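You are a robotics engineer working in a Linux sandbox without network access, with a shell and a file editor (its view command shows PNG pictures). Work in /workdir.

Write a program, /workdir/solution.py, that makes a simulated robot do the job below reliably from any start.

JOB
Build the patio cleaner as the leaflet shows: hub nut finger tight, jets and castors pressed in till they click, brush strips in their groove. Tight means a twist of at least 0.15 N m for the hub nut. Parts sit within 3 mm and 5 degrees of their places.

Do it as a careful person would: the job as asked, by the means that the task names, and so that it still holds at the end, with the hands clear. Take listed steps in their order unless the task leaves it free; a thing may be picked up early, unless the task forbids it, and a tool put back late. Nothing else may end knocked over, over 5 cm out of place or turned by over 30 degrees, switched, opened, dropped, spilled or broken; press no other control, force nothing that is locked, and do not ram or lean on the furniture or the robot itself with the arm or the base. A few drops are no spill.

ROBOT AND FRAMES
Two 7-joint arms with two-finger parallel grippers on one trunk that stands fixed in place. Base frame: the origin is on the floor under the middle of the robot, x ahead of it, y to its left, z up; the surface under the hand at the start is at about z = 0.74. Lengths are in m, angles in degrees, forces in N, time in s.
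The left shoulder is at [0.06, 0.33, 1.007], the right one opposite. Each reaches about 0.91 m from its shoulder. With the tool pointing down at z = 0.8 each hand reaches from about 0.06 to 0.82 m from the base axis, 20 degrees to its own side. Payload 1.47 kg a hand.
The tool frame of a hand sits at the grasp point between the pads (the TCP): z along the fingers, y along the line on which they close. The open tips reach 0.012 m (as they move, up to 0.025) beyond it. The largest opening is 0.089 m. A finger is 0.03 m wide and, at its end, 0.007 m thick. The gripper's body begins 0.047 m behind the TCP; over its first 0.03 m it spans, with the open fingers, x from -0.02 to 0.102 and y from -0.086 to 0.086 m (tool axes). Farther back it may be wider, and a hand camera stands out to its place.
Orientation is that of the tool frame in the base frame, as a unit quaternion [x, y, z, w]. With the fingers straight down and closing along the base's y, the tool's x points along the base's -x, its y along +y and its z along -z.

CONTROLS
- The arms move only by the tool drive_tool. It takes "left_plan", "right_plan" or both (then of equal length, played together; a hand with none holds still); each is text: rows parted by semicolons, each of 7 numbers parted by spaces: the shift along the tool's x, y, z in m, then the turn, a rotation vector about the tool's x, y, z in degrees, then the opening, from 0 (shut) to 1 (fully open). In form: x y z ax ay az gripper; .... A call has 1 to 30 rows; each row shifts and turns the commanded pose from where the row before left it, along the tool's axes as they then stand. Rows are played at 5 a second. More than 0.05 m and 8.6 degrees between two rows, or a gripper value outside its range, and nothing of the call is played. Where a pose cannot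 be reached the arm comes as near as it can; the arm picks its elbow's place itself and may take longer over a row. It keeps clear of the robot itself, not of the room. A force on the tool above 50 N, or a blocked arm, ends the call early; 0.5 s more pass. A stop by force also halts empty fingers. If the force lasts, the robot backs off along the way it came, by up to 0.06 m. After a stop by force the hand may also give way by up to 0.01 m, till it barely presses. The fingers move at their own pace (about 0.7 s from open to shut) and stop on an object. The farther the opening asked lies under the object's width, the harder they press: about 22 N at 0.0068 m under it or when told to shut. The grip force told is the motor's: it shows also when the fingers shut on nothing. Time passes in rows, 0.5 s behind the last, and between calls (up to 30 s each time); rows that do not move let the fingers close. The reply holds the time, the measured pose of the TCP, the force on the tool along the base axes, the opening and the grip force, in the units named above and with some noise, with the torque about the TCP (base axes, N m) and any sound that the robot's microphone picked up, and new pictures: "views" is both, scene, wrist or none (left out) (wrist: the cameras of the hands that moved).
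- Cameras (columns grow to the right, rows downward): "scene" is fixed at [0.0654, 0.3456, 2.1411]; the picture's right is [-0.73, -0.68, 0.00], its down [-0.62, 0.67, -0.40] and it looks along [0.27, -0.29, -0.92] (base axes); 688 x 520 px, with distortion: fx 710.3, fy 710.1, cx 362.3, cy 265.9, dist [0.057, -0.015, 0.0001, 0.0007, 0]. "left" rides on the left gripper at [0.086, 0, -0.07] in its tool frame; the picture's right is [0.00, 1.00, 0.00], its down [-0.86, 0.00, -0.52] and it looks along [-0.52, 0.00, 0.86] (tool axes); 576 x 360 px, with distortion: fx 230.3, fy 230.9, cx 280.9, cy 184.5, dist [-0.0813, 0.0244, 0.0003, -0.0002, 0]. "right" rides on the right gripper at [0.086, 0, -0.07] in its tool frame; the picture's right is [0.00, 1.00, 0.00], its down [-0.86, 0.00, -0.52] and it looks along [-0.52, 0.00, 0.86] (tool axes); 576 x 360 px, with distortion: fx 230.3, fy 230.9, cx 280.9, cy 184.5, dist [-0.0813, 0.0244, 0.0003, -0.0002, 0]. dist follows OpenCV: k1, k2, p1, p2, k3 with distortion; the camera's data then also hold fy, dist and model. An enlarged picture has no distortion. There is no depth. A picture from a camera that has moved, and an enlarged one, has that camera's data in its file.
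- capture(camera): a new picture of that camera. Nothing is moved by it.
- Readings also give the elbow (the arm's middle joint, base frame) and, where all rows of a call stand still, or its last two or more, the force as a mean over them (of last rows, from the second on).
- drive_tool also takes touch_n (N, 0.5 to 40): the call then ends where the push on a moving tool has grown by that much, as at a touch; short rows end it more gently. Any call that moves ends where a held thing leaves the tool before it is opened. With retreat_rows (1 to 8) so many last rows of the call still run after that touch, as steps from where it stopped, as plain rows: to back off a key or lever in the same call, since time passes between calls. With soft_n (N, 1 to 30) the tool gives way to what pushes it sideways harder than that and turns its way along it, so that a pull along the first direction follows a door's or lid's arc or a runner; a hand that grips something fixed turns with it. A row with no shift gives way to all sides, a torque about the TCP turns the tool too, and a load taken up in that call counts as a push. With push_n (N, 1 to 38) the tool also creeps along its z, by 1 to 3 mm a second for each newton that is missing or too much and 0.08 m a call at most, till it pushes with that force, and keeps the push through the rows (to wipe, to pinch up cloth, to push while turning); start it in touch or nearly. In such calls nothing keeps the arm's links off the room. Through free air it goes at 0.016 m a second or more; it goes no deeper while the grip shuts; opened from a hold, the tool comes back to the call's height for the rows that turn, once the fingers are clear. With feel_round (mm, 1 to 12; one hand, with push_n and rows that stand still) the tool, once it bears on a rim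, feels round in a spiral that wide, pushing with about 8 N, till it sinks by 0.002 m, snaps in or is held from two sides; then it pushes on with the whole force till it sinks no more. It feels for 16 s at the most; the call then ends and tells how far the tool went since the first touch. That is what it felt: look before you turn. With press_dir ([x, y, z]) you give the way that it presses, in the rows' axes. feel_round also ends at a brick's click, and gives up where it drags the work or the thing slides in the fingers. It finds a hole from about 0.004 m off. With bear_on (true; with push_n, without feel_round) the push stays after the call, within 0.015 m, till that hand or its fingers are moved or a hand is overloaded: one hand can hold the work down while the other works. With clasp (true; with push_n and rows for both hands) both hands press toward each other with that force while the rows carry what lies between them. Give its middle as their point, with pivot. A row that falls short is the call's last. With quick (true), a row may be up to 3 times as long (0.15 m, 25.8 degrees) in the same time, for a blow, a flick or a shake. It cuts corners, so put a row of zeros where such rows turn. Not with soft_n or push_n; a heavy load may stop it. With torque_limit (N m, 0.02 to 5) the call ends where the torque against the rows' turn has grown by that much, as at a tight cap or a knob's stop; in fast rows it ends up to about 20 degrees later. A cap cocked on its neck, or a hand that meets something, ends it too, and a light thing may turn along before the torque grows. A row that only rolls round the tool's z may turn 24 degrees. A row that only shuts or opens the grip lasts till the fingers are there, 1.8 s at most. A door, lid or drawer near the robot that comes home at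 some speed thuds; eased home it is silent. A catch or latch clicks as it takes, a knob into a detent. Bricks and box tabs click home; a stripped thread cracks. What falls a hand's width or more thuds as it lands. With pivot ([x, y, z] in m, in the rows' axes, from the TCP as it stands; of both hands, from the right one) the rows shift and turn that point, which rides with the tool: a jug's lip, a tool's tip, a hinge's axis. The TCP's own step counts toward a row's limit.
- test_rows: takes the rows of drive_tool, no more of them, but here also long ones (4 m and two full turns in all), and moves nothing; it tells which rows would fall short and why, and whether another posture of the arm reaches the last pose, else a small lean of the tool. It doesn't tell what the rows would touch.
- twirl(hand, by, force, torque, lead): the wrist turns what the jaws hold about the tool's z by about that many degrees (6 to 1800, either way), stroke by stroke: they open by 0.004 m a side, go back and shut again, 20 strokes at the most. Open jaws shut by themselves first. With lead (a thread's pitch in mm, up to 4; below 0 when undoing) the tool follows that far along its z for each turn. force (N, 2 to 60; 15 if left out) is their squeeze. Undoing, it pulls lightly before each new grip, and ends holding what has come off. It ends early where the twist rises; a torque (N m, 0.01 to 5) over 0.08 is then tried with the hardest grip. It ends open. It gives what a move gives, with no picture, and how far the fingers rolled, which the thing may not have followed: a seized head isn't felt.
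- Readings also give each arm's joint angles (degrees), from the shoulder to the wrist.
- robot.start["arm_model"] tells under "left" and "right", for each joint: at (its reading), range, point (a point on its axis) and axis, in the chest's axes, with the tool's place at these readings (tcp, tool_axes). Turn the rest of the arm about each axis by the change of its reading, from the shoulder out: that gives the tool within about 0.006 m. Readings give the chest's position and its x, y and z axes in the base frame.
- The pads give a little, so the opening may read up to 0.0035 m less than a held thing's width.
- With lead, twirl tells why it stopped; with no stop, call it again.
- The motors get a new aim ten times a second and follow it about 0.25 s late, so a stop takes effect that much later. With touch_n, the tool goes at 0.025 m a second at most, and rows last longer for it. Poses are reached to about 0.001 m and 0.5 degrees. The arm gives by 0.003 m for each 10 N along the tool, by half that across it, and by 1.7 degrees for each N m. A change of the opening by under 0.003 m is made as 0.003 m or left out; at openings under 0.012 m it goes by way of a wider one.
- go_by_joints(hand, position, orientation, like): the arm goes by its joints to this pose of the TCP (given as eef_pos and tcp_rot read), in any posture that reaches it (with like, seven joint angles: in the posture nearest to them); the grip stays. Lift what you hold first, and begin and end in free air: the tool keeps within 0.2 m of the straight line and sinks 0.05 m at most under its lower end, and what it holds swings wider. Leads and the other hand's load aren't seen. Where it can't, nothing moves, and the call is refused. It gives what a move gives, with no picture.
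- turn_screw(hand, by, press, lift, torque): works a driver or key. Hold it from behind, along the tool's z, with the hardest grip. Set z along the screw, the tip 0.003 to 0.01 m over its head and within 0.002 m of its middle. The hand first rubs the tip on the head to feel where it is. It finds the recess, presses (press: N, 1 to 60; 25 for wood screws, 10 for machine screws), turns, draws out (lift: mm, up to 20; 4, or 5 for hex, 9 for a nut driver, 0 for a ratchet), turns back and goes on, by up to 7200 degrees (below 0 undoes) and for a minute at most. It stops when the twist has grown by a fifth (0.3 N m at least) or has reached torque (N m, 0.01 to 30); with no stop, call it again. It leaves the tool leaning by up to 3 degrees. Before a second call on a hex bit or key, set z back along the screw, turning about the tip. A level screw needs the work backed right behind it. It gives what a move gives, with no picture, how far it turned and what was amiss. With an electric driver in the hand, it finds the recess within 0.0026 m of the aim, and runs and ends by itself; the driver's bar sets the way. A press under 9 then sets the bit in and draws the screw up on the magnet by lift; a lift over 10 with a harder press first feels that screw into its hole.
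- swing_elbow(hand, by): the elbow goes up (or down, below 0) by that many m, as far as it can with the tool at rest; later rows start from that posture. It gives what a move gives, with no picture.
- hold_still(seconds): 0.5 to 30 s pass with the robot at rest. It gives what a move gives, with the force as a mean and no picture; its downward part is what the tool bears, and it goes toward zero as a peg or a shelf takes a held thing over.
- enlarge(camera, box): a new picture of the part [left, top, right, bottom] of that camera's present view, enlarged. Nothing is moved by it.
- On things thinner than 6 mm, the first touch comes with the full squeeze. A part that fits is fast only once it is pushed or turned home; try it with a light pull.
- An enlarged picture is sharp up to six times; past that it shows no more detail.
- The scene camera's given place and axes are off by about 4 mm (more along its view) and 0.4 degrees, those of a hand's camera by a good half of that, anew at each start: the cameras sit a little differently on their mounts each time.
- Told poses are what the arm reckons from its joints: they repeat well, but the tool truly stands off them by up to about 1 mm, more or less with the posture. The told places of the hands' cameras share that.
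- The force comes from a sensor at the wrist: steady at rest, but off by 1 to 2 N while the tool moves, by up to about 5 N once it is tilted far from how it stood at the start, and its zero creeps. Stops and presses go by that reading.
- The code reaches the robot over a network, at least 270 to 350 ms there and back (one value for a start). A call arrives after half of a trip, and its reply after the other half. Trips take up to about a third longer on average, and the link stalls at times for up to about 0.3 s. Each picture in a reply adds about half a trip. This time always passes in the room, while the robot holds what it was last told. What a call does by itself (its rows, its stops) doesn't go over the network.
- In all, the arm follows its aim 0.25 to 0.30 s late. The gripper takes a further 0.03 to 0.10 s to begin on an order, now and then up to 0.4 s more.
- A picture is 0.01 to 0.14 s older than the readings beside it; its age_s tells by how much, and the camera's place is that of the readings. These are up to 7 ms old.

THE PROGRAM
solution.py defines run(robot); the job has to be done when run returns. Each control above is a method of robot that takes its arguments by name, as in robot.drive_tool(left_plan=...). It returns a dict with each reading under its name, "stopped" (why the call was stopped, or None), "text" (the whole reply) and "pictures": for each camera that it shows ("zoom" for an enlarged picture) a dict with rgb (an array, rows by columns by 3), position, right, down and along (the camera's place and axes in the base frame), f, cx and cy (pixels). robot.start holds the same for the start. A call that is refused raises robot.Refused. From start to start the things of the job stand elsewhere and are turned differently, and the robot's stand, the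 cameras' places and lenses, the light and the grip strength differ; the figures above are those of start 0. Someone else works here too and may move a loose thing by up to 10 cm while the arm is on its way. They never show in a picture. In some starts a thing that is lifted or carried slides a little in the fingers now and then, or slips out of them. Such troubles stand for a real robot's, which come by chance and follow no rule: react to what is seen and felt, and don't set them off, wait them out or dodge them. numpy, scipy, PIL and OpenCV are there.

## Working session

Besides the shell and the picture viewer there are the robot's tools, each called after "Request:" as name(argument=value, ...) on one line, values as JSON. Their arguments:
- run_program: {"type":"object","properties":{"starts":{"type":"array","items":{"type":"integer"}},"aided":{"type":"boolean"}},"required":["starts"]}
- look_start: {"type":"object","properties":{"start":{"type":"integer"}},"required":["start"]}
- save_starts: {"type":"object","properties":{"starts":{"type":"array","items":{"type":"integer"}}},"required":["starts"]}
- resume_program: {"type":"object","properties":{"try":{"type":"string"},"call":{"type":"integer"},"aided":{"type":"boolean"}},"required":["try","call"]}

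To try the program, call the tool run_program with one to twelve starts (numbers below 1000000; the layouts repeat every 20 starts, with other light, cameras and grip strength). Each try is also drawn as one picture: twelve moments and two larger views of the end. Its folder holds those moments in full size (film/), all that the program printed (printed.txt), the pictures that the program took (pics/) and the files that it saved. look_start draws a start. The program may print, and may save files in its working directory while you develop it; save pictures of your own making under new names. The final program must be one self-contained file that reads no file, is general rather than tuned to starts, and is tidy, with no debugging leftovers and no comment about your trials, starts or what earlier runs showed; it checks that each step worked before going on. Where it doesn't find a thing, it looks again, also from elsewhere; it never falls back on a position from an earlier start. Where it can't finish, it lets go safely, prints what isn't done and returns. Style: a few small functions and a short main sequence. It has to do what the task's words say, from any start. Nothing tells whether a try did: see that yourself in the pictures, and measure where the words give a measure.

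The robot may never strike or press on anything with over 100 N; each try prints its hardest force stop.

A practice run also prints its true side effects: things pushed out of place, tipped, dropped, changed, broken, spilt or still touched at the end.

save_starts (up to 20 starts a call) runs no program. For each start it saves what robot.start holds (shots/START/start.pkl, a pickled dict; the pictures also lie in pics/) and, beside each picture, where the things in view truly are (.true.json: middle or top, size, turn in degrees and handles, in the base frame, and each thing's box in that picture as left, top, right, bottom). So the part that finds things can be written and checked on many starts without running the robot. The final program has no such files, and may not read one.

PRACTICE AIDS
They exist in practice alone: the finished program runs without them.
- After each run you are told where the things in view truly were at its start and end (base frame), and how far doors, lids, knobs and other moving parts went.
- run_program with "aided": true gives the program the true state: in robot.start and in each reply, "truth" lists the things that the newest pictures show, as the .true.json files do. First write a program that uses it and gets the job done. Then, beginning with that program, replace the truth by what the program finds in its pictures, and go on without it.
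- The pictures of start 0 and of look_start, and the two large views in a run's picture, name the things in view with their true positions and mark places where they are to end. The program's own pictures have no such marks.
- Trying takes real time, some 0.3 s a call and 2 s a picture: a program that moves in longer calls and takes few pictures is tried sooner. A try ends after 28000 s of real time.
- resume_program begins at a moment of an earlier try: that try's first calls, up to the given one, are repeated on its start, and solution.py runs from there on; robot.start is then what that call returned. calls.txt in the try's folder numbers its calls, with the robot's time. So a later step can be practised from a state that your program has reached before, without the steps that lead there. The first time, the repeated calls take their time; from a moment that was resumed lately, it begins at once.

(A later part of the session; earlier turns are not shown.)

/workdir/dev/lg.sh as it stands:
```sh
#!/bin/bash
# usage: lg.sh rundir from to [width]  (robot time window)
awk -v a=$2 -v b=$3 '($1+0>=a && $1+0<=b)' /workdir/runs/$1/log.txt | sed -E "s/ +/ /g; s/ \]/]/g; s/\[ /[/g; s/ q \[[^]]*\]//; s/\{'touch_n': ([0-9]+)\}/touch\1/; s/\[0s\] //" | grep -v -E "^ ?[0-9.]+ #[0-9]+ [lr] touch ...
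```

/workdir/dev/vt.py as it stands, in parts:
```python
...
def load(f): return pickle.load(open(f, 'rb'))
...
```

```bash
cd /workdir; cat src/d_world.py; dev/lg.sh 025_start39 560 1160 150 | head -150
```

```text
# ---------------------------------------------------------------- the workplace

def block(low, high, pitch):
    """Points on the top and the walls of a box."""
    axes = [np.linspace(a, b, 2 + int((b - a) / pitch)) for a, b in zip(low, high)]
    points = np.array(list(itertools.product(*axes)))
    return points[np.any(points == high, 1) | np.any(points[:, :2] == low[:2], 1)]


LYING, LONG = {'jet': 93, 'castor': 90}, ('bar', 'strip')


def stances(kind):
    """The ways a part can rest on a level surface, each with a well-coloured spot of it over the origin."""
    if kind == 'strip':
        spot, turns = (0, 0, 15), [(yaw, roll) for yaw in range(0, 360, 10) for roll in (0, 90, -90, 180)]
    elif kind == 'bar':
        spot, turns = (83, 0, 15), [(yaw, 0) for yaw in range(0, 360, 3)]
    elif kind in ('jet', 'castor'):
        spot, turns = (0, 0, 8), [(0, 0), (0, 180)] + [(yaw, roll) for yaw in range(0, 360, 24) for roll in (LYING[kind], 125)]
    else:
        spot, turns = (0, 0, 5), [(0, 0)] + [(yaw, 35) for yaw in range(0, 360, 45)]
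    poses = [turn('z', yaw) @ turn('x', roll) @ shift(*np.negative(spot)) for yaw, roll in turns]
    return [shift(0, 0, -apply(pose, SHAPES[kind].cloud)[:, 2].min()) @ pose for pose in poses]


STANCES = {kind: stances(kind) for kind in ('jet', 'strip', 'castor', 'bar', 'bearing', 'nut', 'sleeve')}
COUNTS = {'bearing': 1, 'sleeve': 1, 'bar': 1, 'nut': 1, 'jet': 2, 'castor': 4, 'strip': 4}
GUESSES = {'bearing': 4, 'sleeve': 2, 'bar': 2, 'nut': 2, 'jet': 5, 'castor': 16, 'strip': 4}
SEATS = {'bearing': [shift(0, 0, 10)], 'sleeve': [shift(0, 0, 20.2)], 'bar': [shift(0, 0, 30.4) @ turn('z', 90)],
         'nut': [shift(0, 0, 47.2)], 'castor': [lug @ shift(0, 0, 42) for lug in LUGS],
         'strip': [turn('z', angle) @ shift(0, 111, 34) for angle in range(0, 360, 90)]}
BASKET = block((74, -620, 0), (400, -404, 85), 4.5)
FIXTURES = np.vstack([block((60, -339, 8), (96, -147, 17), 3), block((-16, -277, 8), (19, -188, 12), 3),
                      BASKET[length(np.maximum(BASKET[:, :2] * (-1, 1) + (94, 424), 0)) < 21]])
LEAFLET = apply(SLOPE, block((0, -210, 1), (297, 210, 2), 4.5))
DECK_BODY = np.vstack([Piece(None, [(6, 91, 95), (30, 103, 119), (41.5, 103, 119)]).skin(3)[0],
                       Piece(None, [(6, 0, 20), (14, 0, 20), (14.1, 0, 6), (58, 0, 5)]).skin(3)[0],
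                       *[apply(lug, block((-17, -12, 26), (11, 12, 41.5), 3)) for lug in LUGS]])


class Part:
    def __init__(self, kind, pose, quality=1.0):
        self.kind, self.shape, self.pose, self.quality = kind, SHAPES[kind], pose, quality

    @property
    def place(self):
        return self.pose[:3, 3]

    @property
    def cloud(self):
        return apply(self.pose, self.shape.cloud)

    @property
    def middle(self):
        return self.cloud.mean(0)

    def gap(self, other):
        return cKDTree(other.cloud).query(self.cloud[::3])[0].min()

    def overlaps(self, other):
        return np.mean(cKDTree(other.cloud).query(self.cloud[::3], distance_upper_bound=5)[0] < 4) > 0.3


class World:
    """What is known about the table: the board, the deck, the leaflet, the loose and the built-in parts.

    Built-in parts have their poses in the deck's frame. Phantoms are sightings that a closer look didn't bear
    out, snags are places from which a part could not be taken straight to its seat. Till the leaflet has been
    seen, the hands keep clear of all the room behind the board.
    """

    def __init__(self, deck):
        self.loose, self.built, self.phantoms, self.snags = [], [], [], []
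        self.leaflet = shift(deck[0, 3] + 160, deck[1, 3], TABLE)
        self.lay_out(deck)

    def lay_out(self, deck):
        """Places the board and its racks round the deck as it was found; the hands stay between the table's ends."""
        self.board = self.deck = deck
        cells = np.moveaxis(np.mgrid[:1100, -800:800, :1], 0, -1)[:, :, 0]
        self.floor = np.where(np.abs(cells[..., 1] - deck[1, 3]) < 760, self.ground(cells), 2000).astype(np.float32)

    def ground(self, points):
        x, y, _ = np.moveaxis(apply(inverse(self.board), points), -1, 0)
        in_deck = length(np.asarray(points)[..., :2] - self.deck[:2, 3]) < 95
        return np.where(in_deck, BOARD + 6, np.where((np.abs(x + 20) < 155) & (np.abs(y) < 360), BOARD, TABLE))

    def rested(self, part):
        """The pose nearest to a part's own in which it lies level on the ground."""
        axis, middle = part.pose[:3, 2], part.middle
        tilt = min((0, LYING.get(part.kind, 90), 180), key=lambda tilt: abs(tilt - angle_between(axis, UP)))
        level = rotation(unit(swing(UP, axis)) * (tilt - angle_between(axis, UP)))
        pose = about(middle, level) @ part.pose
        return raised(pose, self.ground(middle) - apply(pose, part.shape.cloud)[:, 2].min())

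    def is_open(self, points):
        """Whether points are over the table and not behind the leaflet or in the bin."""
        x, y, _ = apply(inverse(self.board), points).T
        behind, beside, _ = apply(inverse(self.leaflet), points).T
        return (x > -215) & (np.abs(y) < 560) & ((x < 80) | (y > -404)) & ((behind < 0) | (np.abs(beside) > 210))

    def deck_shape(self):
        """The deck with the castors that cover its lugs by now."""
        return Shape(3, *DECK.pieces, *[Piece(None, piece.rows, part.pose) for part in self.built if part.kind == 'castor'
                                        for piece in part.shape.pieces[:2]])

    def fixed_points(self):
        return np.vstack([apply(self.board, FIXTURES), apply(self.leaflet, LEAFLET), apply(self.deck, DECK_BODY),
                          *[apply(self.deck, part.cloud) for part in self.built]])

    def obstacles(self):
        return np.vstack([self.fixed_points(), *[part.cloud for part in self.loose]])

    def lacks(self, kind):
        return COUNTS[kind] - sum(part.kind == kind for part in self.built)

    def free_seats(self, kind):
        """The poses, in the deck's frame, that still lack a part of this kind."""
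        seats = SEATS.get(kind) or [bar.pose @ socket for bar in self.built if bar.kind == 'bar' for socket in SOCKETS]
        taken = [part.place for part in self.built if part.kind == kind]
        return [seat for seat in seats if all(length(place - seat[:3, 3]) > 60 for place in taken)]

    def seat_of(self, part):
        """The pose, in the base frame, of the free seat that is nearest to a part."""
        return min(self.deck @ self.free_seats(part.kind), key=lambda seat: length(seat[:3, 3] - part.place))

    @staticmethod
    def doubt(parts):
        """Lets these parts give way to any that are seen from now on."""
        for part in parts:
            part.quality = min(part.quality, 0.38)

    def add(self, parts):
        """Notes loose parts; of those that claim the same room, or are too many, the clearest stay."""
        known, self.loose = self.loose, []
        parts = [part for part in parts if not any(other.kind == part.kind and other.overlaps(part) for other in self.phantoms)]
        for part in sorted(known + parts, key=lambda part: -part.quality):
            if (sum(other.kind == part.kind for other in self.loose) < self.lacks(part.kind)
                    and not any(part.overlaps(other) or other.overlaps(part) for other in self.loose)):
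                self.loose.append(part)


def spin_fit(pictures, shape, guess, yaws):
    """Fits a level thing that may have been turned by about one of these angles."""
    pose, _ = best_of(fit(pictures, shape, guess @ turn('z', yaw), (2, 2, 1, 0.1, 0.1, 2), reaches=(2, 1)) for yaw in yaws)
    return fit(pictures, shape, pose, (2, 2, 1, 0.1, 0.1, 2))


def find_deck(picture, yaw=0):
    """The deck, which shows as a plain disc on the teal board, and how clear it is."""
    places = np.moveaxis(np.mgrid[250:800:4, -320:320:4, BOARD + 25:BOARD + 26], 0, -1)[:, :, 0]
    radius = np.hypot(*np.mgrid[-160:161:4, -160:161:4])
    around, within = (radius > 125) & (radius < 160), radius < 105
    teal = picture.read(picture.log[..., 1] - picture.log[..., 0], places)
    x, y, _ = places.reshape(-1, 3)[cv2.filter2D(teal, -1, around / around.sum() - within / within.sum()).argmax()]
    guess, _ = fit([picture], DECK, shift(x, y, BOARD), (8, 8, 3, 0.1, 0.1, 1), span=12)
    pose, clear = spin_fit([picture], DECK, guess @ turn('z', yaw), range(-42, 45, 3))
    return shift(*pose[:2, 3], BOARD) @ turn('z', azimuth(pose[:3, 0])), clear


def find_leaflet(picture, deck):
    """The middle of the leaflet's foot, found from the two dark drawings in its lowest row, and how clear it is."""
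    disc, halo = (np.vstack([face(0, 1, 0).circle(r, 0, 7)[0] for r in radii]) for radii in ((15, 29), (42,)))
    marks = [apply(SLOPE, np.vstack([mark + (48, side, 0) for side in (100, -102)])) for mark in (disc, halo)]
    feet = np.mgrid[140:320:3, -140:140:4, 0:1].reshape(3, -1).T + (*deck[:2, 3], TABLE)
    guesses = []
    for yaw in range(-18, 19, 2):
        inner, outer = (feet[:, None] + apply(turn('z', yaw), mark) for mark in marks)
        dark = [picture.read(picture.colours['dark'], points).mean(1) for points in (inner, outer)]
        contrast = (dark[0] - dark[1]) * picture.shows(outer).all(1)
        guesses.append((shift(*feet[contrast.argmax()]) @ turn('z', yaw), contrast.max()))
    guess, _ = best_of(guesses)
    return best_of(fit([picture], LEAFLET_PRINT, guess @ turn('z', yaw), (8, 8, 0.05, 0.02, 0.02, 2), 12, (3, 2, 1.5, 1))
                   for yaw in (-3, -1.5, 0, 1.5, 3))


def calibrate(pictures, deck):
    """The camera's true place on the hand, the deck's pose and the colour of its floor, from several views."""
    poses = [fit([picture], DECK, deck, (6, 1), span=9)[0] for picture in pictures]
    marks, floor = DECK.cloud[::len(DECK.cloud) // 12], DECK.pieces[0].skin(10)[0][None]
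    doubt = np.array([3, 3, 3, 0.4, 0.4, 0.4, 50, 50, 0.3, 0.05, 0.05, 20])

    def misses(x):
        pixels = [picture.project(apply(deck @ nudge(x[6:]), marks), picture.tool @ MOUNT @ nudge(x[:6]))
                  - picture.project(apply(pose, marks)) for picture, pose in zip(pictures, poses)]
        return np.r_[np.ravel(pixels) / 2, x / doubt]

    solved = least_squares(misses, np.zeros(12))
    grey = np.median([picture.read(picture.log, apply(pose, floor))[0] for picture, pose in zip(pictures, poses)], (0, 1))
    return MOUNT @ nudge(solved.x[:6]), grey, deck @ nudge(solved.x[6:])


def likely_places(picture, world, kind):
    """Places on the table, a few mm apart, that have the main colour of a kind, and how common it is round each."""
    pitch = round(4 * picture.density)
    nearby, common = (cv2.blur(picture.colours[SHAPES[kind].paints[0][0]], (size * pitch,) * 2)[::pitch, ::pitch] for size in (3, 13))
    places = picture.onto(pitch * np.argwhere(nearby > 0.1)[:, ::-1], BOARD + 10)
    places[:, 2] = world.ground(places)
    return places[world.is_open(places)], common[nearby > 0.1][world.is_open(places)]


def along_arc(angle):
    """The motion of a strip along its own curve."""
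    return about((0, -111, 0), turn('z', angle))


LOOKALIKES = {'strip': [along_arc(angle) for angle in range(-9, 10, 3)],
              'nut': [np.eye(4), shift(0, 0, 12.9) @ turn('x', 180)]}


def refine(pictures, world, kind, guess):
    """The part that fits best near a guess; it lies level on the ground unless the pictures speak against that.

    An upturned nut shows all the edges of an upright one and more, so a near tie goes to it.
    """
    shape, motions = SHAPES[kind], LOOKALIKES.get(kind, [np.eye(4)])
    results = [judge(pictures, shape, guess @ motion, (2, 3), reaches=(2, 1)) for motion in motions]
    guess, _ = best_of((pose, quality * (1 - 0.06 * pose[2, 2])) for pose, quality in results)
    free = Part(kind, *judge(pictures, shape, guess, (2, 6), span=3))
    level = Part(kind, *judge(pictures, shape, world.rested(free), (2, 2, 0.3, 0.2, 0.2, 6), span=3))
    return level if level.quality > 0.92 * free.quality else free


def find_parts(pictures, world, kinds):
    """The loose parts of these kinds that all the pictures show."""
    found = []
    for picture in pictures:
        picture.blot(world.fixed_points(), ('brass', 'white', 'grey'))
        for part in world.built:
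            picture.blot(apply(world.deck, part.cloud), picture.colours)
    for kind in kinds:
        shape, poses, (places, common) = SHAPES[kind], STANCES[kind], likely_places(pictures[0], world, kind)
        steps, stride = np.c_[places, 0 * places], 1 + len(shape.paints[0][1]) // 100
        if not len(places):
            continue
        match = np.array([np.divide(*np.sum([colour_match(p, shape, pose, steps, stride) for p in pictures], 0)) for pose in poses])
        match -= common
        for _ in range(8):
            if match.max() < 0.22:
                break
            near = length(places - places[match.max(0).argmax()]) < 14
            local = match * near
            guesses = [shift(*places[local[i].argmax()]) @ poses[i] for i in np.argsort(-local.max(1))[:GUESSES[kind]]
                       if local[i].max() > 0.7 * local.max()]
            if kind == 'strip' or len(pictures) > 1:
                guesses = [settle(pictures, shape, guess, (4, 6)) for guess in guesses]
            pose, _ = best_of(judge(pictures, shape, guess, (3, 8), reaches=(2, 1.5, 0.8)) for guess in guesses)
            part = refine(pictures, world, kind, pose)
            if part.quality > 0.25:
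                found.append(part)
            if part.quality > 0.35:
                for picture in pictures:
                    picture.blot(part.cloud, picture.colours)
                near |= length(places[:, None, :2] - part.cloud[::9, :2]).min(1) < 14
            match[:, near] = 0
    return found
 590.7 #206 r twirl {'by': 720, 'force': 15, 'torque': 0.25, 'lead': 1.5} [496.1 2.3 830.] w40.7 F [-0.5 0.7 -0.6] ['fingers rolled: 720.0', 'strokes:
 640.0 #207 r twirl {'by': 720, 'force': 15, 'torque': 0.25, 'lead': 1.5} [494.8 2.6 827.2] w40.7 F [-0.1 0.6 -0.7] ['fingers rolled: 720.0', 'strokes
 698.2 #208 r twirl {'by': 720, 'force': 15, 'torque': 0.25, 'lead': 1.5} [492.8 2.3 826.5] w40.7 F [-0.3 1. -0.4] ['fingers rolled: 391.0', 'strokes:
 700.5 screw_down z63 #210 True
 711.2 follow_deck z67 #217 [3s] True deck [492 3 779] err [0.1 0.8 0.1] tilt 0/0 yaw 23.0/-154.0
 711.2 look_at_seat z67 #217 [3s] nut [492 3 803] err [0.2 0.6 -0.7] tilt 0/0 yaw 23.0/-104.0 q0.69 off [0.1 -0.1 -0.5] []
 711.2 install z67 #217 [7s] ======== nut True
 724.8 inspect z69 #221 [1s] jet [628 -315 759] err [-0.7 -0. -0.3] tilt 93/93 yaw -115.6/79.0 q0.57
 732.9 choose_way z69 #224 [1s] c21.5 l [614 -308 780] lean 50 cam+50 roll 23 w18+10 in hand [-10. -0. 22.]
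 737.8 follow_deck z70 #226 [1s] True deck [492 2 779] err [0.4 0.1 -0.3] tilt 0/0 yaw 26.5/-154.0
 754.4 pick z71 #235 ok w17.6 fit q0.68 d [0.7 -0.8 0.1 0. 0.1 0.5]
 760.8 measure_held z72 #238 jet [476 83 823] err [-0.4 -0. 0.6] tilt 1/1 yaw -92.7/11.0 q0.69 slide [0.6 -0.1 -0. -0.3 -0.1 0.4]
 760.8 line_up z72 #238 l [497 82 817] lean 43 cam-43 roll 28
 764.6 lower_in z72 #240 True off [0. 0. 0.]
 777.8 #247 l {'push_n': 14} [468.9 85.5 795.5] w0.0 F [1.3 -1.4 3.7] []
 779.0 press_home z72 #248 False
 795.4 follow_deck z76 #259 [3s] True deck [491 5 779] err [0.1 0.2 0.1] tilt 0/0 yaw 26.7/-153.0
 806.5 follow_deck z80 #265 [2s] True deck [491 5 779] err [0.4 0.2 0.2] tilt 0/0 yaw 26.7/-153.0
 806.5 look_at_seat z80 #265 [6s] jet [471 87 803] err [-42.9 3.6 36.8] tilt 1/180 yaw -92.4/142.0 q0.18 off [18. 7.8 5.3] ['bar -89.2']
 820.4 scan z82 #269 [10s] str(457,240)0.54 str(640,238)0.54 cas(329,-39)0.52 str(519,240)0.50 str(336,256)0.47 cas(665,-189)0.46 cas(572,-164)0.46 ca
 840.9 inspect z84 #275 [1s] jet [468 -167 759] err [-0. 0.6 -0.1] tilt 93/93 yaw 129.7/-35.0 q0.64
 840.9 choose_way z84 #276 [2s] c27.3 r [472 -164 778] lean 0 cam-0 roll 18 w18+10 in hand [-0. 0. 19.5] RELAY r [348 -312 779] lean 0 cam+0 roll 57
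 853.8 #282 r touch4 [472.3 -164.2 779.2] w27.7 F [-0.7 0.8 -0.2] ['touched']
 856.5 pick z85 #284 ok w17.6 fit q0.73 d [0.3 -0.1 -0. 0. -0.1 0.]
 864.4 #286 r touch3 [347.3 -312.7 778.6] w17.6 F [-0.5 0.7 0.1] ['touched']
 869.1 lay_down z85 #289 [1s] jet [343.8 -318.4 759.] tilt 93 r [347 -313 859] lean 0 cam-0 roll 57
 880.4 inspect z87 #294 [1s] jet [344 -317 759] err [-0.6 0.9 -0.4] tilt 93/93 yaw 149.6/-15.0 q0.52
 889.7 choose_way z87 #298 [3s] c16.4 l [354 -300 778] lean 60 cam+60 roll -55 w18+10 in hand [-10. 0. 22.]
 894.6 follow_deck z88 #300 [1s] True deck [492 5 779] err [0.5 -0.1 -0.1] tilt 0/0 yaw 26.6/-153.0
 918.0 pick z89 #313 ok w17.3 fit q0.73 d [0.3 -1.4 0.1 0.1 -0. 1.1]
 924.3 measure_held z90 #315 jet [454 78 824] err [0.2 1.1 -0.1] tilt 0/0 yaw -153.2/-52.0 q0.75 slide [0.3 -0.1 -0.4 0. -0.3 -0.]
 924.3 line_up z90 #315 l [463 61 820] lean 33 cam-33 roll -29
 928.1 lower_in z90 #317 True off [0. 0. 0.]
 941.8 #324 l {'push_n': 14} [450.3 79.8 799.9] w0.0 F [2.8 -2.6 5.5] []
 942.8 press_home z90 #325 False
 959.1 follow_deck z94 #336 [2s] True deck [491 6 779] err [-0.5 0. 0.3] tilt 0/0 yaw 26.7/-153.0
 959.1 look_at_seat z94 #336 [3s] jet [457 81 798] err [-5.5 15.7 35.2] tilt 1/93 yaw -65.9/61.0 q0.20 off [0.7 -1.1 0.6] ['bar -92.6']
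 973.5 scan z96 #340 [10s] str(457,240)0.54 str(640,238)0.54 cas(329,-39)0.52 str(519,240)0.50 str(336,256)0.47 cas(665,-189)0.46 cas(572,-164)0.46 ca
 987.0 inspect z98 #344 [1s] jet [513 84 767] err [0.2 -0.1 0.6] tilt 180/180 yaw -0.0/142.0 q0.73
1005.4 choose_way z98 #352 [5s] c48.9 r [507 76 796] lean 0 cam-0 roll 12 w10+10 in hand [10. 0. 35.1] RELAY r [327 -332 783] lean 58 cam-25 roll -60
1019.9 pick z99 #360 ok w8.6 fit q0.68 d [0.6 0.6 -0.2 -0. 0.1 -0.]
1033.4 #363 r touch3 [327.3 -332.7 782.5] w8.6 F [-0.7 0.4 0.2] ['touched']
1038.1 lay_down z99 #366 [1s] jet [345.2 -319.1 759.] tilt 93 r [317 -351 851] lean 58 cam-25 roll -55
1050.7 inspect z101 #371 [1s] jet [345 -322 759] err [-0.4 0.4 0.4] tilt 93/93 yaw 157.9/-17.0 q0.64
1059.9 choose_way z101 #374 [2s] c16.6 l [351 -305 777] lean 60 cam+60 roll -47 w18+10 in hand [-10. -0. 19.5]
1064.8 follow_deck z102 #376 [1s] True deck [491 6 779] err [-0. -0.2 -0.3] tilt 0/0 yaw 26.7/-153.0
1082.9 pick z103 #385 ok w17.6 fit q0.72 d [-0.1 -1.2 -0.1 0.2 -0.1 0.4]
1088.8 measure_held z104 #387 jet [454 79 822] err [-0. -0.2 -0.2] tilt 0/0 yaw -153.1/-33.0 q0.77 slide [0.5 -0.2 0.1 0.1 -0.3 -0.1]
1088.8 line_up z104 #387 l [461 63 818] lean 33 cam-33 roll -33
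1092.6 lower_in z104 #389 True off [0. 0. 0.]
1106.3 #396 l {'push_n': 14} [450.2 80.7 798.7] w0.0 F [2.4 -2.4 5.4] []
1107.4 press_home z104 #397 False
1124.0 follow_deck z108 #408 [3s] True deck [490 7 779] err [0.2 -0. 0.] tilt 0/0 yaw 26.7/-153.0
1124.0 look_at_seat z108 #408 [3s] jet [453 84 802] err [-8.8 21.2 39.2] tilt 3/93 yaw -65.2/48.0 q0.21 off [-2.3 1.8 4.9] ['bar -91.9']
1137.8 scan z110 #412 [10s] str(457,240)0.54 str(640,238)0.54 cas(329,-39)0.52 str(519,240)0.50 str(336,256)0.47 cas(665,-189)0.46 cas(572,-164)0.46 c
1153.2 inspect z112 #416 [1s] jet [462 62 764] err [0.2 -0.7 0.8] tilt 93/93 yaw 38.1/48.0 q0.69
1153.2 choose_way z112 #416 [2s] NONE
1158.8 shove z112 #417 [1s] jet from [461.2 63.5 763.8] by [0. 0. 0.] q0.1
```

```bash
cd /workdir; dev/lg.sh 025_start39 330 600 190 | head -60; ls runs/025_start39 | head -5; grep -n "true\|bar" runs/025_start39/printed.txt | tail -5
```

```text
 334.8 inspect z42 #119 [1s] sleeve [468 -350 755] err [-0. 0.3 0.5] tilt 0/0 yaw 0.0/-24.0 q0.70
 334.8 choose_way z42 #120 [1s] c1.8 r [468 -350 777] lean 0 cam+0 roll -7 w22+10 in hand [-0. -0. 22.]
 349.3 pick z43 #128 ok w22.0 fit q0.78 d [0.3 0.1 -0. -0. -0. 0.]
 352.9 measure_held z44 #130 sleeve [494 0 828] err [-0.6 0.6 -0.4] tilt 1/0 yaw 44.9/22.0 q0.44 slide [-0.7 0.1 0.7 -0.1 -0.8 0.]
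 352.9 follow_deck z45 #131 True deck [495 1 779] err [-0. 0.8 0.1] tilt 0/0 yaw -0.1/-90.0
 352.9 line_up z45 #131 [1s] r [495 1 800] lean 1 cam+1 roll -2
 358.8 #133 r touch6 [495.1 0.7 823.7] w22.0 F [-0.5 0.2 -0.5] ['touched']
 364.6 #134 r {'push_n': 8} [496. 1.4 796.9] w21.6 F [-2. -1.8 7.9] []
 364.6 lower_in z45 #134 True off [0.8 0.4 -3.1]
 384.5 follow_deck z49 #148 [2s] True deck [496 1 779] err [-0.5 0.3 -0.] tilt 0/0 yaw 0.0/-90.0
 384.5 look_at_seat z49 #148 [2s] sleeve [496 1 775] err [-0.5 -0.1 0.2] tilt 1/0 yaw 0.0/25.0 q0.49 off [-0.1 -0.4 0.] []
 384.5 install z49 #148 [5s] ======== sleeve True
 397.3 inspect z51 #152 [4s] bar [427 -249 758] err [0.3 0.7 0.3] tilt 0/0 yaw -90.1/-90.0 q0.63
 397.3 choose_way z51 #153 c1.7 r [427 -249 777] lean 0 cam+0 roll 78 w29+10 in hand [-0. -0. 19.2]
 415.8 pick z52 #161 ok w28.4 fit q0.63 d [0.1 -0.1 0.3 0.2 -0. 0.]
 418.9 measure_held z53 #163 bar [495 2 832] err [0.3 0.7 0.4] tilt 0/0 yaw -90.2/-90.0 q0.58 slide [0.7 -0.2 -1. -0.3 -0.2 0.]
 418.9 follow_deck z54 #164 True deck [496 2 779] err [-0.3 0.7 -0.1] tilt 0/0 yaw -0.1/-90.0
 418.9 line_up z54 #164 [1s] r [496 1 807] lean 0 cam+0 roll 53
 425.8 lower_in z54 #166 True off [0. 0. 0.]
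 442.8 follow_deck z58 #176 [2s] True deck [495 1 779] err [-0.6 0.3 0.2] tilt 0/0 yaw -0.0/-90.0
 442.8 look_at_seat z58 #176 [6s] bar [496 1 788] err [-0.5 0.2 0.3] tilt 0/0 yaw -90.1/-90.0 q0.54 off [0.1 -0.1 -0.3] []
 442.8 install z58 #176 [11s] ======== bar True
 459.8 inspect z60 #180 [1s] nut [347 -314 757] err [0.2 0.6 -0.2] tilt 0/0 yaw -179.9/-87.0 q0.68
 459.8 choose_way z60 #181 [1s] c1.3 r [347 -314 778] lean 0 cam+0 roll -5 w28+10 in hand [-0. -0. 21.8]
 475.2 pick z61 #189 ok w28.1 fit q0.72 d [0.3 -0.2 0.1 -0. 0.1 -0.]
 478.7 measure_held z62 #191 nut [495 1 831] err [0.5 0.2 -0.4] tilt 0/1 yaw -134.9/-42.0 q0.62 slide [-0.8 0.1 0.2 0.6 -0.1 -0.]
 478.7 follow_deck z63 #192 True deck [496 2 779] err [-0.3 0.7 0.2] tilt 0/0 yaw -0.1/-90.0
 478.7 line_up z63 #192 [1s] r [496 3 834] lean 1 cam+0 roll 6
 483.9 #194 r touch3 [499.1 -1.4 836.4] w28.1 F [0. 0.5 -0.1] ['touched']
 488.5 #197 r touch3 [496. 2.3 834.4] w27.7 F [-0.2 0.1 -0.3] ['touched']
 488.5 tap_in z63 #197 True off [-0.1 -0.2 0.3]
 549.6 #205 r twirl {'by': 720, 'force': 15, 'torque': 0.25, 'lead': 1.5} [496.2 1.9 832.3] w42.1 F [-0.4 0.6 -0.3] ['fingers rolled: 720.0', 'strokes: 6']
 590.7 #206 r twirl {'by': 720, 'force': 15, 'torque': 0.25, 'lead': 1.5} [496.1 2.3 830.] w40.7 F [-0.5 0.7 -0.6] ['fingers rolled: 720.0', 'strokes: 5']
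calls.txt
deck036.pkl
deck040.pkl
deck045.pkl
deck049.pkl
```

```bash
cd /workdir; cat src/b_shapes.py; cat dev/zs.py
```

```text
# ---------------------------------------------------------------- shapes of the parts

class Piece:
    """A turned body, given by rows of (height, bore radius, outer radius), over an arc about the y axis."""

    def __init__(self, colour, rows, place=np.eye(4), arc=360):
        self.colour, self.rows, self.place, self.arc = colour, np.array(rows, float), place, np.radians(arc)
        self.outline = self.rows[:, [2, 0]]
        self.section = np.vstack([self.outline, self.rows[::-1, [1, 0]]])
        self.sides = [(a, b) for a, b in zip(self.section, np.roll(self.section, 1, 0)) if length(a - b) and a[0] + b[0]]

    def circle(self, radius, height, pitch):
        angles = spread(-self.arc / 2 * radius, self.arc / 2 * radius, pitch) / max(radius, 1e-6)
        out = np.c_[np.sin(angles), np.cos(angles), 0 * angles]
        return radius * out + height * UP, np.cross(UP, out)

    def line(self, a, b, angle, pitch):
        ends = [[r * np.sin(angle), r * np.cos(angle), z] for r, z in (a, b)]
        points = spread(*ends, pitch)
        return points, np.tile(unit(np.subtract(*ends)), (len(points), 1))

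    def edges(self, eye, pitch):
        """Points on the creases and on the limbs as seen from the eye, and their directions."""
        eye = apply(inverse(self.place), eye)
        curves = [self.circle(r, z, pitch) for r, z in np.unique(self.section, axis=0) if r > 0]
        for a, b in zip(self.outline, self.outline[1:]):
            cosine = (a[0] + (b[0] - a[0]) / (b[1] - a[1]) * (eye[2] - a[1])) / (length(eye[:2]) + 1e-9)
            if abs(cosine) < 1 and self.arc > 6:
                curves += [self.line(a, b, np.arctan2(*eye[:2]) + s * np.arccos(cosine), pitch) for s in (1, -1)]
        if self.arc < 6 and len(self.outline) > 1:
            curves += [self.line(a, b, s * self.arc / 2, pitch) for s in (1, -1) for a, b in self.sides]
        points, directions = map(np.vstack, zip(*curves))
        return apply(self.place, points), directions @ self.place[:3, :3].T

    def skin(self, pitch):
        """Points all over the surface, and their normals."""
        points, normals = [], []
        for a, b in self.sides:
            rise, run = unit(a - b)[::-1]
            for radius, height in spread(a, b, pitch):
                circle, directions = self.circle(radius, height, pitch)
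                points.append(circle)
                normals.append(rise * np.cross(directions, UP) - run * UP)
        return apply(self.place, np.vstack(points)), np.vstack(normals) @ self.place[:3, :3].T

    def holds(self, points, margin=0.1):
        x, y, z = np.moveaxis(apply(inverse(self.place), points), -1, 0)
        heights, bores, radii = self.rows.T
        radius = np.hypot(x, y)
        return ((z > heights[0] + margin) & (z < heights[-1] - margin) & (np.abs(np.arctan2(x, y)) <= self.arc / 2)
                & (radius > np.interp(z, heights, bores) + margin) & (radius < np.interp(z, heights, radii) - margin))


class Shape:
    """A rigid thing made of pieces. The gain makes up for edges that are faint by nature."""

    def __init__(self, pitch, *pieces, gain=1):
        self.pitch, self.pieces, self.gain = pitch, pieces, gain
        self.cloud = np.vstack([piece.skin(2.5)[0] for piece in pieces])
        self.paints = [(piece.colour, *piece.skin(2 * pitch)) for piece in pieces if piece.colour]

    def seen(self, points, eye):
        rays = points[:, None] + unit(eye - points)[:, None] * np.geomspace(0.4, 36, 14)[:, None]
        return ~np.any([piece.holds(rays).any(1) for piece in self.pieces], 0)

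    def edges(self, eye):
        points, directions = map(np.vstack, zip(*[piece.edges(eye, self.pitch) for piece in self.pieces]))
        seen = self.seen(points, eye)
        return points[seen], directions[seen]


def face(bore, radius, height, place=np.eye(4), arc=360, colour=None):
    return Piece(colour, [(height, bore, radius)], place, arc)


def ring(bore, radius, height, inner, outer, place=np.eye(4), colour=None):
    """A ring with chamfers of these sizes on its inner and outer edges."""
    ends, depth = (bore + inner, radius - outer), max(inner, outer)
    return Piece(colour, [(0, *ends), (depth, bore, radius), (height - depth, bore, radius), (height, *ends)], place)


def rule(x, y, yaw, size, breadth):
    """A straight line on the leaflet."""
    return Piece(None, [(0, 0, breadth / 2), (size, 0, breadth / 2)], SLOPE @ shift(x, y, 0) @ turn('z', yaw) @ turn('y', 90))


SLOPE = turn('y', -63)
LEAFLET_PRINT = Shape(4, face(0, 34, 0, SLOPE @ shift(47.5, -102, 0)), rule(96, -203, 90, 406, 1.6), rule(7, 0, 0, 89, 1.6),
                      rule(0, -210, 90, 420, 0.2), rule(0, -210, 0, 130, 0.2), rule(0, 210, 0, 130, 0.2))
LUGS = [turn('z', angle) @ shift(136, 0, 0) for angle in (45, -45, 135, -135)]
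DECK = Shape(3, face(0, 90.9, 5.5), face(17.2, 19.5, 13.7), face(103.7, 106.6, 41.2), face(115.1, 119.1, 41.2),
             *[face(0, 12, 41.2, lug @ turn('z', -90), 180) for lug in LUGS], *[face(0, 5.1, 40.8, lug) for lug in LUGS])
SOCKETS = [shift(x, 0, 15.6) for x in (83.1, -83.1)]
SHAPES = {
    'bearing': Shape(1.5, ring(6.2, 16, 10.2, 1, 0.8), face(9, 13.5, 10.2, colour='blue')),
    'sleeve': Shape(1.2, ring(6.2, 11.1, 10.2, 0.8, 0.6), face(7, 10.5, 10.2, colour='white')),
    'bar': Shape(1.5, ring(6.2, 14.6, 15.6, 0.8, 0.6),
                 Piece(None, [(-76, 0, 4.8), (76, 0, 4.8)], shift(0, 0, 7.3) @ turn('y', 90)),
                 *[ring(4.6, 8.6, 14, 0.9, 0.5, socket @ shift(0, 0, -14)) for socket in SOCKETS],
                 *[face(5.5, 8.1, 0, socket, colour='brass') for socket in SOCKETS], gain=1.3),
    'nut': Shape(1.5, ring(5.35, 13.9, 10.5, 0.3, 0.6, shift(0, 0, 2.4), 'brass'), face(5.65, 13.3, 12.9, colour='brass'),
                 Piece(None, [(0, 6.2, 8.5), (0.85, 5.35, 9), (2.4, 5.35, 9)])),
    'jet': Shape(1, Piece('red', [(0, 0, 9), (11.6, 0, 8.45), (13, 0, 6.9)]), face(0, 3.5, 13.2),
                 Piece('brass', [(-10.3, 0, 3.3), (-9.1, 0, 4.5), (0, 0, 4.5)])),
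    'castor': Shape(1.5, Piece('black', [(0, 0, 12.6), (17.8, 0, 12.6), (21, 0, 10.5)]),
                    Piece(None, [(21, 0, 9), (26.5, 0, 3.5)]),
                    Piece(None, [(-15.1, 0, 3.6), (-13.6, 0, 5), (0, 0, 5)])),
    'strip': Shape(2.5, Piece('grey', [(12.5, 108.7, 113.3), (31, 108, 114)], shift(0, -111, 0), 78),
                   Piece('brass', [(0, 107.2, 114.8), (12.5, 107.2, 114.8)], shift(0, -111, 0), 78.8)),
}

import sys,pickle,glob,numpy as np,cv2
from PIL import Image
d=sys.argv[1]; ks=eval(sys.argv[2]); cols=int(sys.argv[3]); sc=float(sys.argv[4]) if len(sys.argv)>4 else .6
ims=[]
for k in ks:
    dd,k=(glob.glob(f'/workdir/runs/{d}_start{k[0]}')[0],k[1]) if isinstance(k,tuple) else (glob.glob(f'/workdir/runs/{d}*')[0],k)
    im=cv2.resize(pickle.load(open(f'{dd}/z{k:03d}.pkl','rb'))['rgb'],(int(576*sc),int(360*sc)),interpolation=cv2.INTER_AREA); cv2.putText(im,dd.split('start')[-1]+'/'+str(k),(3,14),0,.5,(255,255,0),1,cv2.LINE_AA); ims.append(im)
ims+=[ims[0]*0]*(-len(ims)%cols)
Image.fromarray(np.vstack([np.hstack(ims[i:i+cols]) for i in range(0,len(ims),cols)])).save('/workdir/pics/a.png')
```

```bash
cd /workdir; python3 dev/zs.py 025 "[(39,k) for k in (64,65,66,67,70,73)]" 3 0.9; python3 - <<'E'
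import pickle,glob,numpy as np
for k in (65,67,70):
    z=pickle.load(open(f'runs/025_start39/z{k:03d}.pkl','rb'))
    print(k,[ (t['name'],t.get('turn'), np.round(t.get('middle',t.get('top')),3).tolist()) for t in z.get('truth',[]) if 'bar' in t['name'] or 'deck' in t['name'] or 'hous' in t['name']] if 'truth' in z else z.keys())
E
```

```text
Traceback (most recent call last):
  File "<stdin>", line 4, in <module>
TypeError: unsupported operand type(s) for *: 'NoneType' and 'float'
```

View /workdir/pics/a.png

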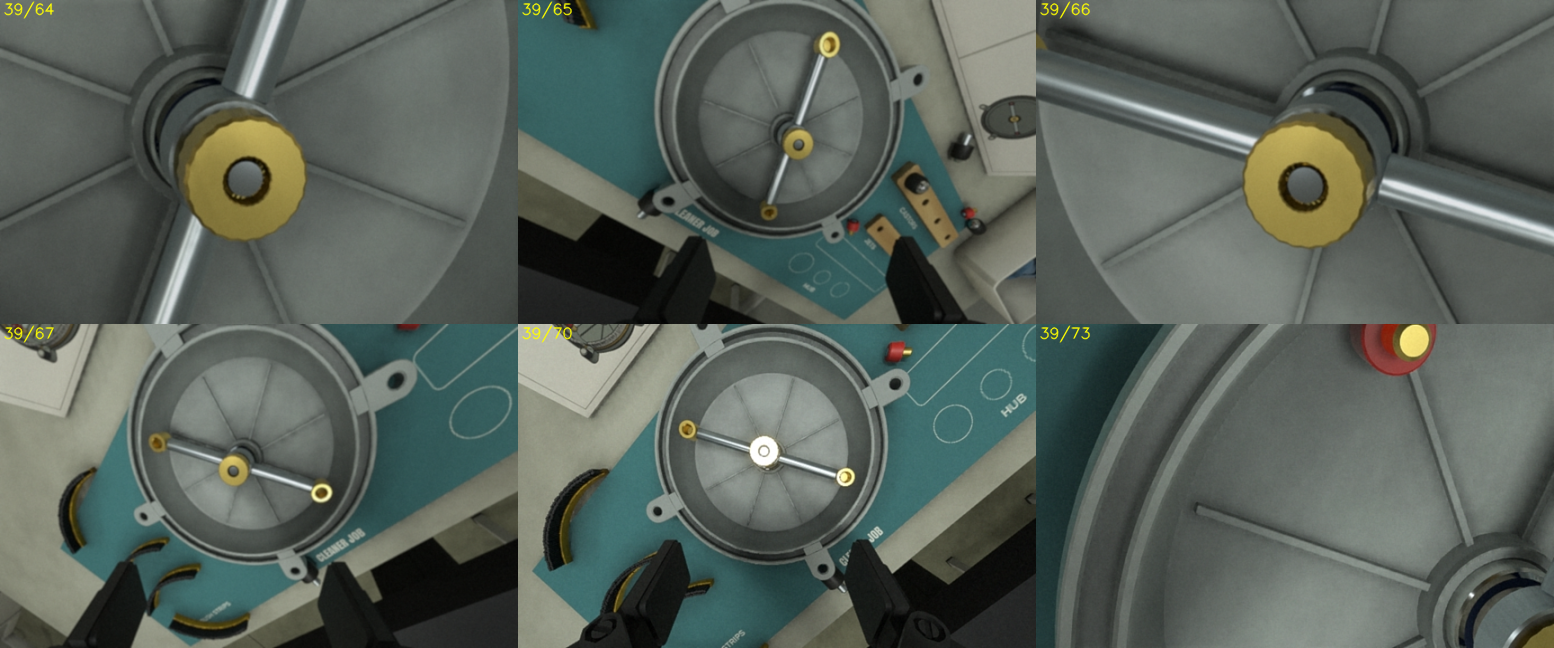

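```bash
cd /workdir; dev/lg.sh 025_start39 540 701 700 | grep twirl; for s in 22 25 26 29 30 32 35 37 38 76; do echo == $s; grep twirl runs/025_start$s/log.txt | tail -1 | cut -c90-520; grep -A2 "screw_down" runs/025_start$s/log.txt | grep follow_deck | cut -c1-140; done
```

```text
 549.6 #205 r twirl {'by': 720, 'force': 15, 'torque': 0.25, 'lead': 1.5} [496.2 1.9 832.3] w42.1 F [-0.4 0.6 -0.3] ['fingers rolled: 720.0', 'strokes: 6']
 590.7 #206 r twirl {'by': 720, 'force': 15, 'torque': 0.25, 'lead': 1.5} [496.1 2.3 830.] w40.7 F [-0.5 0.7 -0.6] ['fingers rolled: 720.0', 'strokes: 5']
 640.0 #207 r twirl {'by': 720, 'force': 15, 'torque': 0.25, 'lead': 1.5} [494.8 2.6 827.2] w40.7 F [-0.1 0.6 -0.7] ['fingers rolled: 720.0', 'strokes: 5']
 698.2 #208 r twirl {'by': 720, 'force': 15, 'torque': 0.25, 'lead': 1.5} [492.8 2.3 826.5] w40.7 F [-0.3 1. -0.4] ['fingers rolled: 391.0', 'strokes: 7', 'stopped: the twist at the wrist rose to the torque asked for']
== 22
 826.3] w40.8 F [0.6 0.6 0.2] q [ 19  15  18 124  -6  43  -1] ['fingers rolled: 700.0', 'strokes: 7', 'stopped: the twist at the wrist rose to the torque asked for']
 617.0 follow_deck z59 #198 [2s] True deck [446 -49 779] err [0.1 1.  0.3] tilt 0/0 yaw -2.2/-92.0
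== 25
 827.1] w41.2 F [-0.3  0.4  0. ] q [30 34 -3 93  3 53 69] ['fingers rolled: 681.0', 'strokes: 7', 'stopped: the twist at the wrist rose to the torque asked for']
 575.6 follow_deck z53 #178 [2s] True deck [595 -52 779] err [-0.2 -1.6 -0.4] tilt 0/0 yaw -3.7/-94.0
== 26
 824.2] w41.3 F [-0.3  0.   0.1] q [ 159  -54 -107  106  -59   67   49] ['fingers rolled: 1.0', 'strokes: 2', 'stopped: the twist at the wrist rose to the torque asked for']
 627.2 follow_deck z62 #206 [3s] True deck [494   0 778] err [-1.7 -1.1 -0.7] tilt 0/0 yaw -0.2/-90.0
== 29
 825.6] w40.8 F [ 0.3 -0.1  0.7] q [ 14  16  14 122  -7  43  -2] ['fingers rolled: 1.0', 'strokes: 2', 'stopped: the twist at the wrist rose to the torque asked for']
 566.5 follow_deck z55 #183 [3s] True deck [493  99 779] err [ 0.9 -0.7  0. ] tilt 0/0 yaw -5.2/-95.0
== 30
 827.3] w41.2 F [0.4 0.  0.8] q [ 43  25  -7 108   4  48  65] ['fingers rolled: 686.0', 'strokes: 7', 'stopped: the twist at the wrist rose to the torque asked for']
 536.2 follow_deck z55 #171 [3s] True deck [494  -2 779] err [0.1 0.1 0.1] tilt 0/0 yaw -4.0/-94.0
== 32
 824.7] w40.8 F [-0.8 -0.2  0.1] q [ 21  13  15 128  -8  38  20] ['fingers rolled: 1.0', 'strokes: 2', 'stopped: the twist at the wrist rose to the torque asked for']
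 622.4 follow_deck z58 #200 [2s] True deck [446 -49 779] err [-0.2  0.1 -0.1] tilt 0/0 yaw 0.0/-90.0
== 35
.9  826.1] w42.0 F [0. 0. 0.] q [ 17   8  14 133  -6  39  22] ['fingers rolled: 10.0', 'strokes: 2', 'stopped: the twist at the wrist rose to the torque asked for']
 571.2 follow_deck z53 #173 [2s] True deck [ 446 -102  778] err [-0.9 -0.7 -0.8] tilt 0/0 yaw 0.5/-90.0
== 37
 827.3] w40.7 F [-0.1 -0.1 -0.2] q [ 45  36  -9  90   7  54 116] ['fingers rolled: 669.0', 'strokes: 6', 'stopped: the twist at the wrist rose to the torque asked for']
 570.8 follow_deck z53 #187 [2s] True deck [546  51 780] err [ 1.  -0.1  0.8] tilt 0/0 yaw -3.1/-93.0
== 38
.4  825.8] w41.1 F [-0.4  0.6 -0.3] q [ 17  15  11 124  -4  40  16] ['fingers rolled: 2.0', 'strokes: 2', 'stopped: the twist at the wrist rose to the torque asked for']
 591.5 follow_deck z58 #182 [2s] True deck [ 494 -101  779] err [-0.5  0.2  0.2] tilt 0/0 yaw 0.5/-89.0
== 76
 825.9] w40.9 F [ 0.2 -0.1  0.2] q [38 37  0 89  0 54 72] ['fingers rolled: 674.0', 'strokes: 7', 'stopped: the twist at the wrist rose to the torque asked for']
 558.8 follow_deck z53 #166 [2s] True deck [546  49 780] err [ 1.  -0.6  0.6] tilt 0/0 yaw -0.6/-90.0
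```

```bash
cd /workdir; cat src/e_hand.py
```

```text
# ---------------------------------------------------------------- the hands

UPPER_ARM, FOREARM, WRIST_OFFSET, TOOL_LENGTH, FULL_OPENING = 297.7, 351.2, 76, 246.8, 89


def downward(yaw):
    """The tool pointing down, with its camera toward this azimuth."""
    return turn('z', yaw) @ turn('x', 180)


def lean(pose):
    return swing(-UP, pose[:3, 2])


def heading(pose):
    """The yaw that a tool would have if it were set upright by the shortest way."""
    return np.degrees(np.arctan2(pose[..., 1, 0] + pose[..., 0, 1], pose[..., 0, 0] - pose[..., 1, 1]))


def fingertips(width):
    """How far the fingers reach beyond the TCP at an opening."""
    return np.sqrt(55 ** 2 - (width / 2 - 9) ** 2) - 30


def corner_angle(a, b, opposite):
    return np.arccos((a * a + b * b - opposite * opposite) / (2 * a * b))


class Hand:
    """One arm with its gripper and camera.

    The aim is the pose that it was last told to take. A held part has its pose in the tool's frame.
    """

    def __init__(self, robot, side):
        self.robot, self.side, self.sign = robot, side, 1 if side == 'left' else -1
        self.shoulder = np.array([60, 330 * self.sign, 1007])
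        self.rest = shift(230, 530 * self.sign, 1030) @ downward(45 * self.sign)
        self.lens, self.mount, self.grey = robot.start['pictures'][side], MOUNT, None
        self.held, self.clicked, self.setbacks = None, False, []
        self.note(robot.start)
        self.aim, self.opening = self.pose, self.width

    def note(self, reply):
        self.reply, self.width = reply, 1000 * reply[self.side + '_grip_width']
        self.angles = np.array(reply[self.side + '_joint angles'])
        self.clicked |= 'heard: snap' in reply['text'] or 'heard: click' in reply['text']
        self.pose = frame(Rotation.from_quat(reply[self.side + '_tcp_rot']).as_matrix(),
                          1000 * np.array(reply[self.side + '_eef_pos']))
        if self.width < 2:
            self.held = None

    def send(self, control, **arguments):
        """Uses a control of the robot and notes the reply; tells whether the call ran to its end."""
        try:
            self.note(getattr(self.robot, control)(**arguments))
        except self.robot.Refused:
            return False
        return not self.reply['stopped'] and 'out of reach' not in self.reply['text']

    def posture(self, poses):
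        """The joint angles that reach poses with the elbow upright, and the wrist's place from the shoulder."""
        axis = poses[..., :3, 2]
        flange = poses[..., :3, 3] - self.shoulder - TOOL_LENGTH * axis
        hinge = unit(np.cross(flange, axis))
        for _ in range(5):
            wrist = flange + WRIST_OFFSET * np.cross(hinge, axis)
            span = np.clip(length(wrist), 60, UPPER_ARM + FOREARM - 1)
            bearing, polar = np.radians(azimuth(wrist)), np.arccos(unit(wrist)[..., 2])
            upper = polar - corner_angle(UPPER_ARM, span, FOREARM) - 0.177
            lower = polar + corner_angle(FOREARM, span, UPPER_ARM) + 0.223
            forearm = np.stack([np.sin(lower) * np.cos(bearing), np.sin(lower) * np.sin(bearing), np.cos(lower)], -1)
            hinge = unit(np.cross(forearm, axis))
        twist, bend, roll = (np.arctan2((np.cross(a, b) * pivot).sum(-1), (a * b).sum(-1)) for a, b, pivot in (
            (np.cross(UP, forearm), hinge, forearm), (forearm, axis, hinge), (hinge, -poses[..., :3, 1], axis)))
        angles = np.stack([bearing, upper, 0 * upper, lower - upper, twist, bend, roll], -1)
        return np.degrees(angles) * np.resize([-self.sign, 1], 7), wrist

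    def effort(self, poses):
        """How awkward poses are for the arm; infinite where they are out of its safe reach."""
        angles, wrist = self.posture(poses)
        twist, bend, roll = np.abs(np.moveaxis(angles, -1, 0)[4:])
        slant = angle_between(poses[..., :3, 2], -UP)
        reach, ahead = length(wrist), wrist[..., 0]
        from_other_arm = np.hypot(ahead - 40, np.maximum(self.sign * wrist[..., 1] + 630, 0))
        margins = np.array([(638 - reach) / 40, (reach - 150) / 40, (ahead - 80) / 50, (from_other_arm - 240) / 40,
                            (120 - twist) / 50, (bend - 12) / 10, (155 - roll) / 30, (73 - slant) / 5])
        effort = (slant / 25) ** 2 + slant / 30 + (roll / 90) ** 2 + 4 * (np.maximum(1 - margins, 0) ** 2).sum(0)
        for pose in self.setbacks:
            effort += 8 * np.all(np.abs(poses - pose)[..., :2, :] < (0.3, 0.3, 0.3, 12), (-2, -1))
        return np.where(margins.min(0) > 0, effort, np.inf)

    def winding(self, pose, angles):
        """A pose's heading, counted on past half a turn where these joint angles have wound the wrist so far."""
        bearing = azimuth(pose[:3, 3] - TOOL_LENGTH * pose[:3, 2] - self.shoulder)
        rough = bearing + self.sign * (angles[4] * np.cos(np.radians(angles[5])) + angles[6])
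        return rough + wrap(heading(pose) - rough)

    def route(self, goals, stride=45, angle=8.3):
        """Poses in small steps from the aim through the goals, by ways that the wrist has room for."""
        poses, yaw = [self.aim], self.winding(self.aim, self.angles)
        for goal in goals:
            start, roll = poses[-1], wrap(heading(goal) - yaw)
            if abs(roll) > 20:
                roll = self.winding(goal, self.posture(goal)[0]) - yaw
            a, b, path = lean(start), lean(goal), goal[:3, 3] - start[:3, 3]
            midway = (a + b) / 2 * (a @ b > 0)
            tilt = 2 * max(length(a - midway), length(b - midway))
            for share in np.linspace(0, 1, 2 + int(max(length(path) / stride, (tilt + abs(roll)) / angle)))[1:]:
                leaning = midway + abs(2 * share - 1) * ((a if share < 0.5 else b) - midway)
                poses.append(nudge(np.r_[start[:3, 3] + share * path, leaning]) @ downward(yaw + share * roll))
            yaw += roll
        return poses[1:]

    def plan(self, poses):
        steps = [difference(np.eye(4), inverse(a) @ b) for a, b in zip([self.aim, *poses], poses)]
        rows = [(*step[:3] / 1000, *step[3:], self.opening / FULL_OPENING) for step in steps]
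        return {self.side + '_plan': '; '.join(' '.join(f'{value:.5f}' for value in row) for row in rows)}

    def can_reach(self, *goals):
        try:
            return 'fall short' not in self.robot.test_rows(**self.plan(self.route(goals, 600, 45)))['text']
        except self.robot.Refused:
            return False

    def drive(self, poses, **options):
        """Goes through the poses; tells whether it got to the last."""
        for first in range(0, len(poses), 30):
            if not self.send('drive_tool', **self.plan(poses[first:first + 30]), **options):
                self.aim = self.pose
                return False
            self.aim = poses[first:first + 30][-1]
        return True

    def move(self, *goals, stride=45, **options):
        return self.drive(self.route(goals, stride), **options)

    def catch_up(self):
        """Waits till the arm has caught up with its aim."""
        for _ in range(4):
            if length(difference(self.aim, self.pose)) < 2 or not self.drive([self.aim] * 2):
                break

    def call(self, control, **arguments):
        finished = self.send(control, hand=self.side, **arguments)
        self.aim = self.pose
        return finished

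    def unwind(self, pose):
        """Goes by the joints to a pose high over the table, in the upright posture."""
        self.call('go_by_joints', position=list(pose[:3, 3] / 1000), like=list(self.posture(pose)[0]),
                  orientation=list(Rotation.from_matrix(pose[:3, :3]).as_quat()))

    def grip(self, opening):
        if self.opening != min(opening, FULL_OPENING):
            self.opening = min(opening, FULL_OPENING)
            self.drive([self.aim])

    def is_parked(self):
        return length(self.aim[:3, 3] - self.rest[:3, 3]) < 20

    def holds(self, width):
        return self.opening == 0 and abs(self.width - width) < 3.5

    def push(self, force, seconds, **options):
        """Presses down; a hard push is aimed a little inward, because the arm gives outward under it."""
        way = -UP - 0.2 * (force > 10) * unit((self.aim[:3, 3] - self.shoulder) * (1, 1, 0))
        self.drive([self.aim] * round(5 * seconds), push_n=force, press_dir=list(unit(way) @ self.aim[:3, :3]), **options)
        self.aim = self.pose

    def picture(self, points):
        """An enlarged picture of the room that these points span."""
        local = apply(inverse(self.aim @ self.mount), points)
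        lens, size = self.lens, np.array(self.lens['rgb'].shape[1::-1])
        matrix = np.array([[lens['f'], 0, lens['cx']], [0, lens['fy'], lens['cy']], [0, 0, 1]])
        rays = np.c_[np.clip(local[:, :2] / np.maximum(local[:, 2:], 1), -1.4, 1.4), np.ones(len(local))]
        pixels = cv2.projectPoints(rays, np.zeros(3), np.zeros(3), matrix, np.array(lens['dist']))[0][:, 0]
        half = size / 2 * np.clip(np.max(np.ptp(pixels, axis=0) / size), 1 / 5, 1)
        middle = np.clip((pixels.min(0) + pixels.max(0)) / 2, half, size - half)
        reply = self.robot.enlarge(camera=self.side, box=[round(v) for v in np.r_[middle - half, middle + half]])
        picture = Picture(reply['pictures']['zoom'], self.mount, self.grey)
        self.aim = picture.tool
        return picture
```

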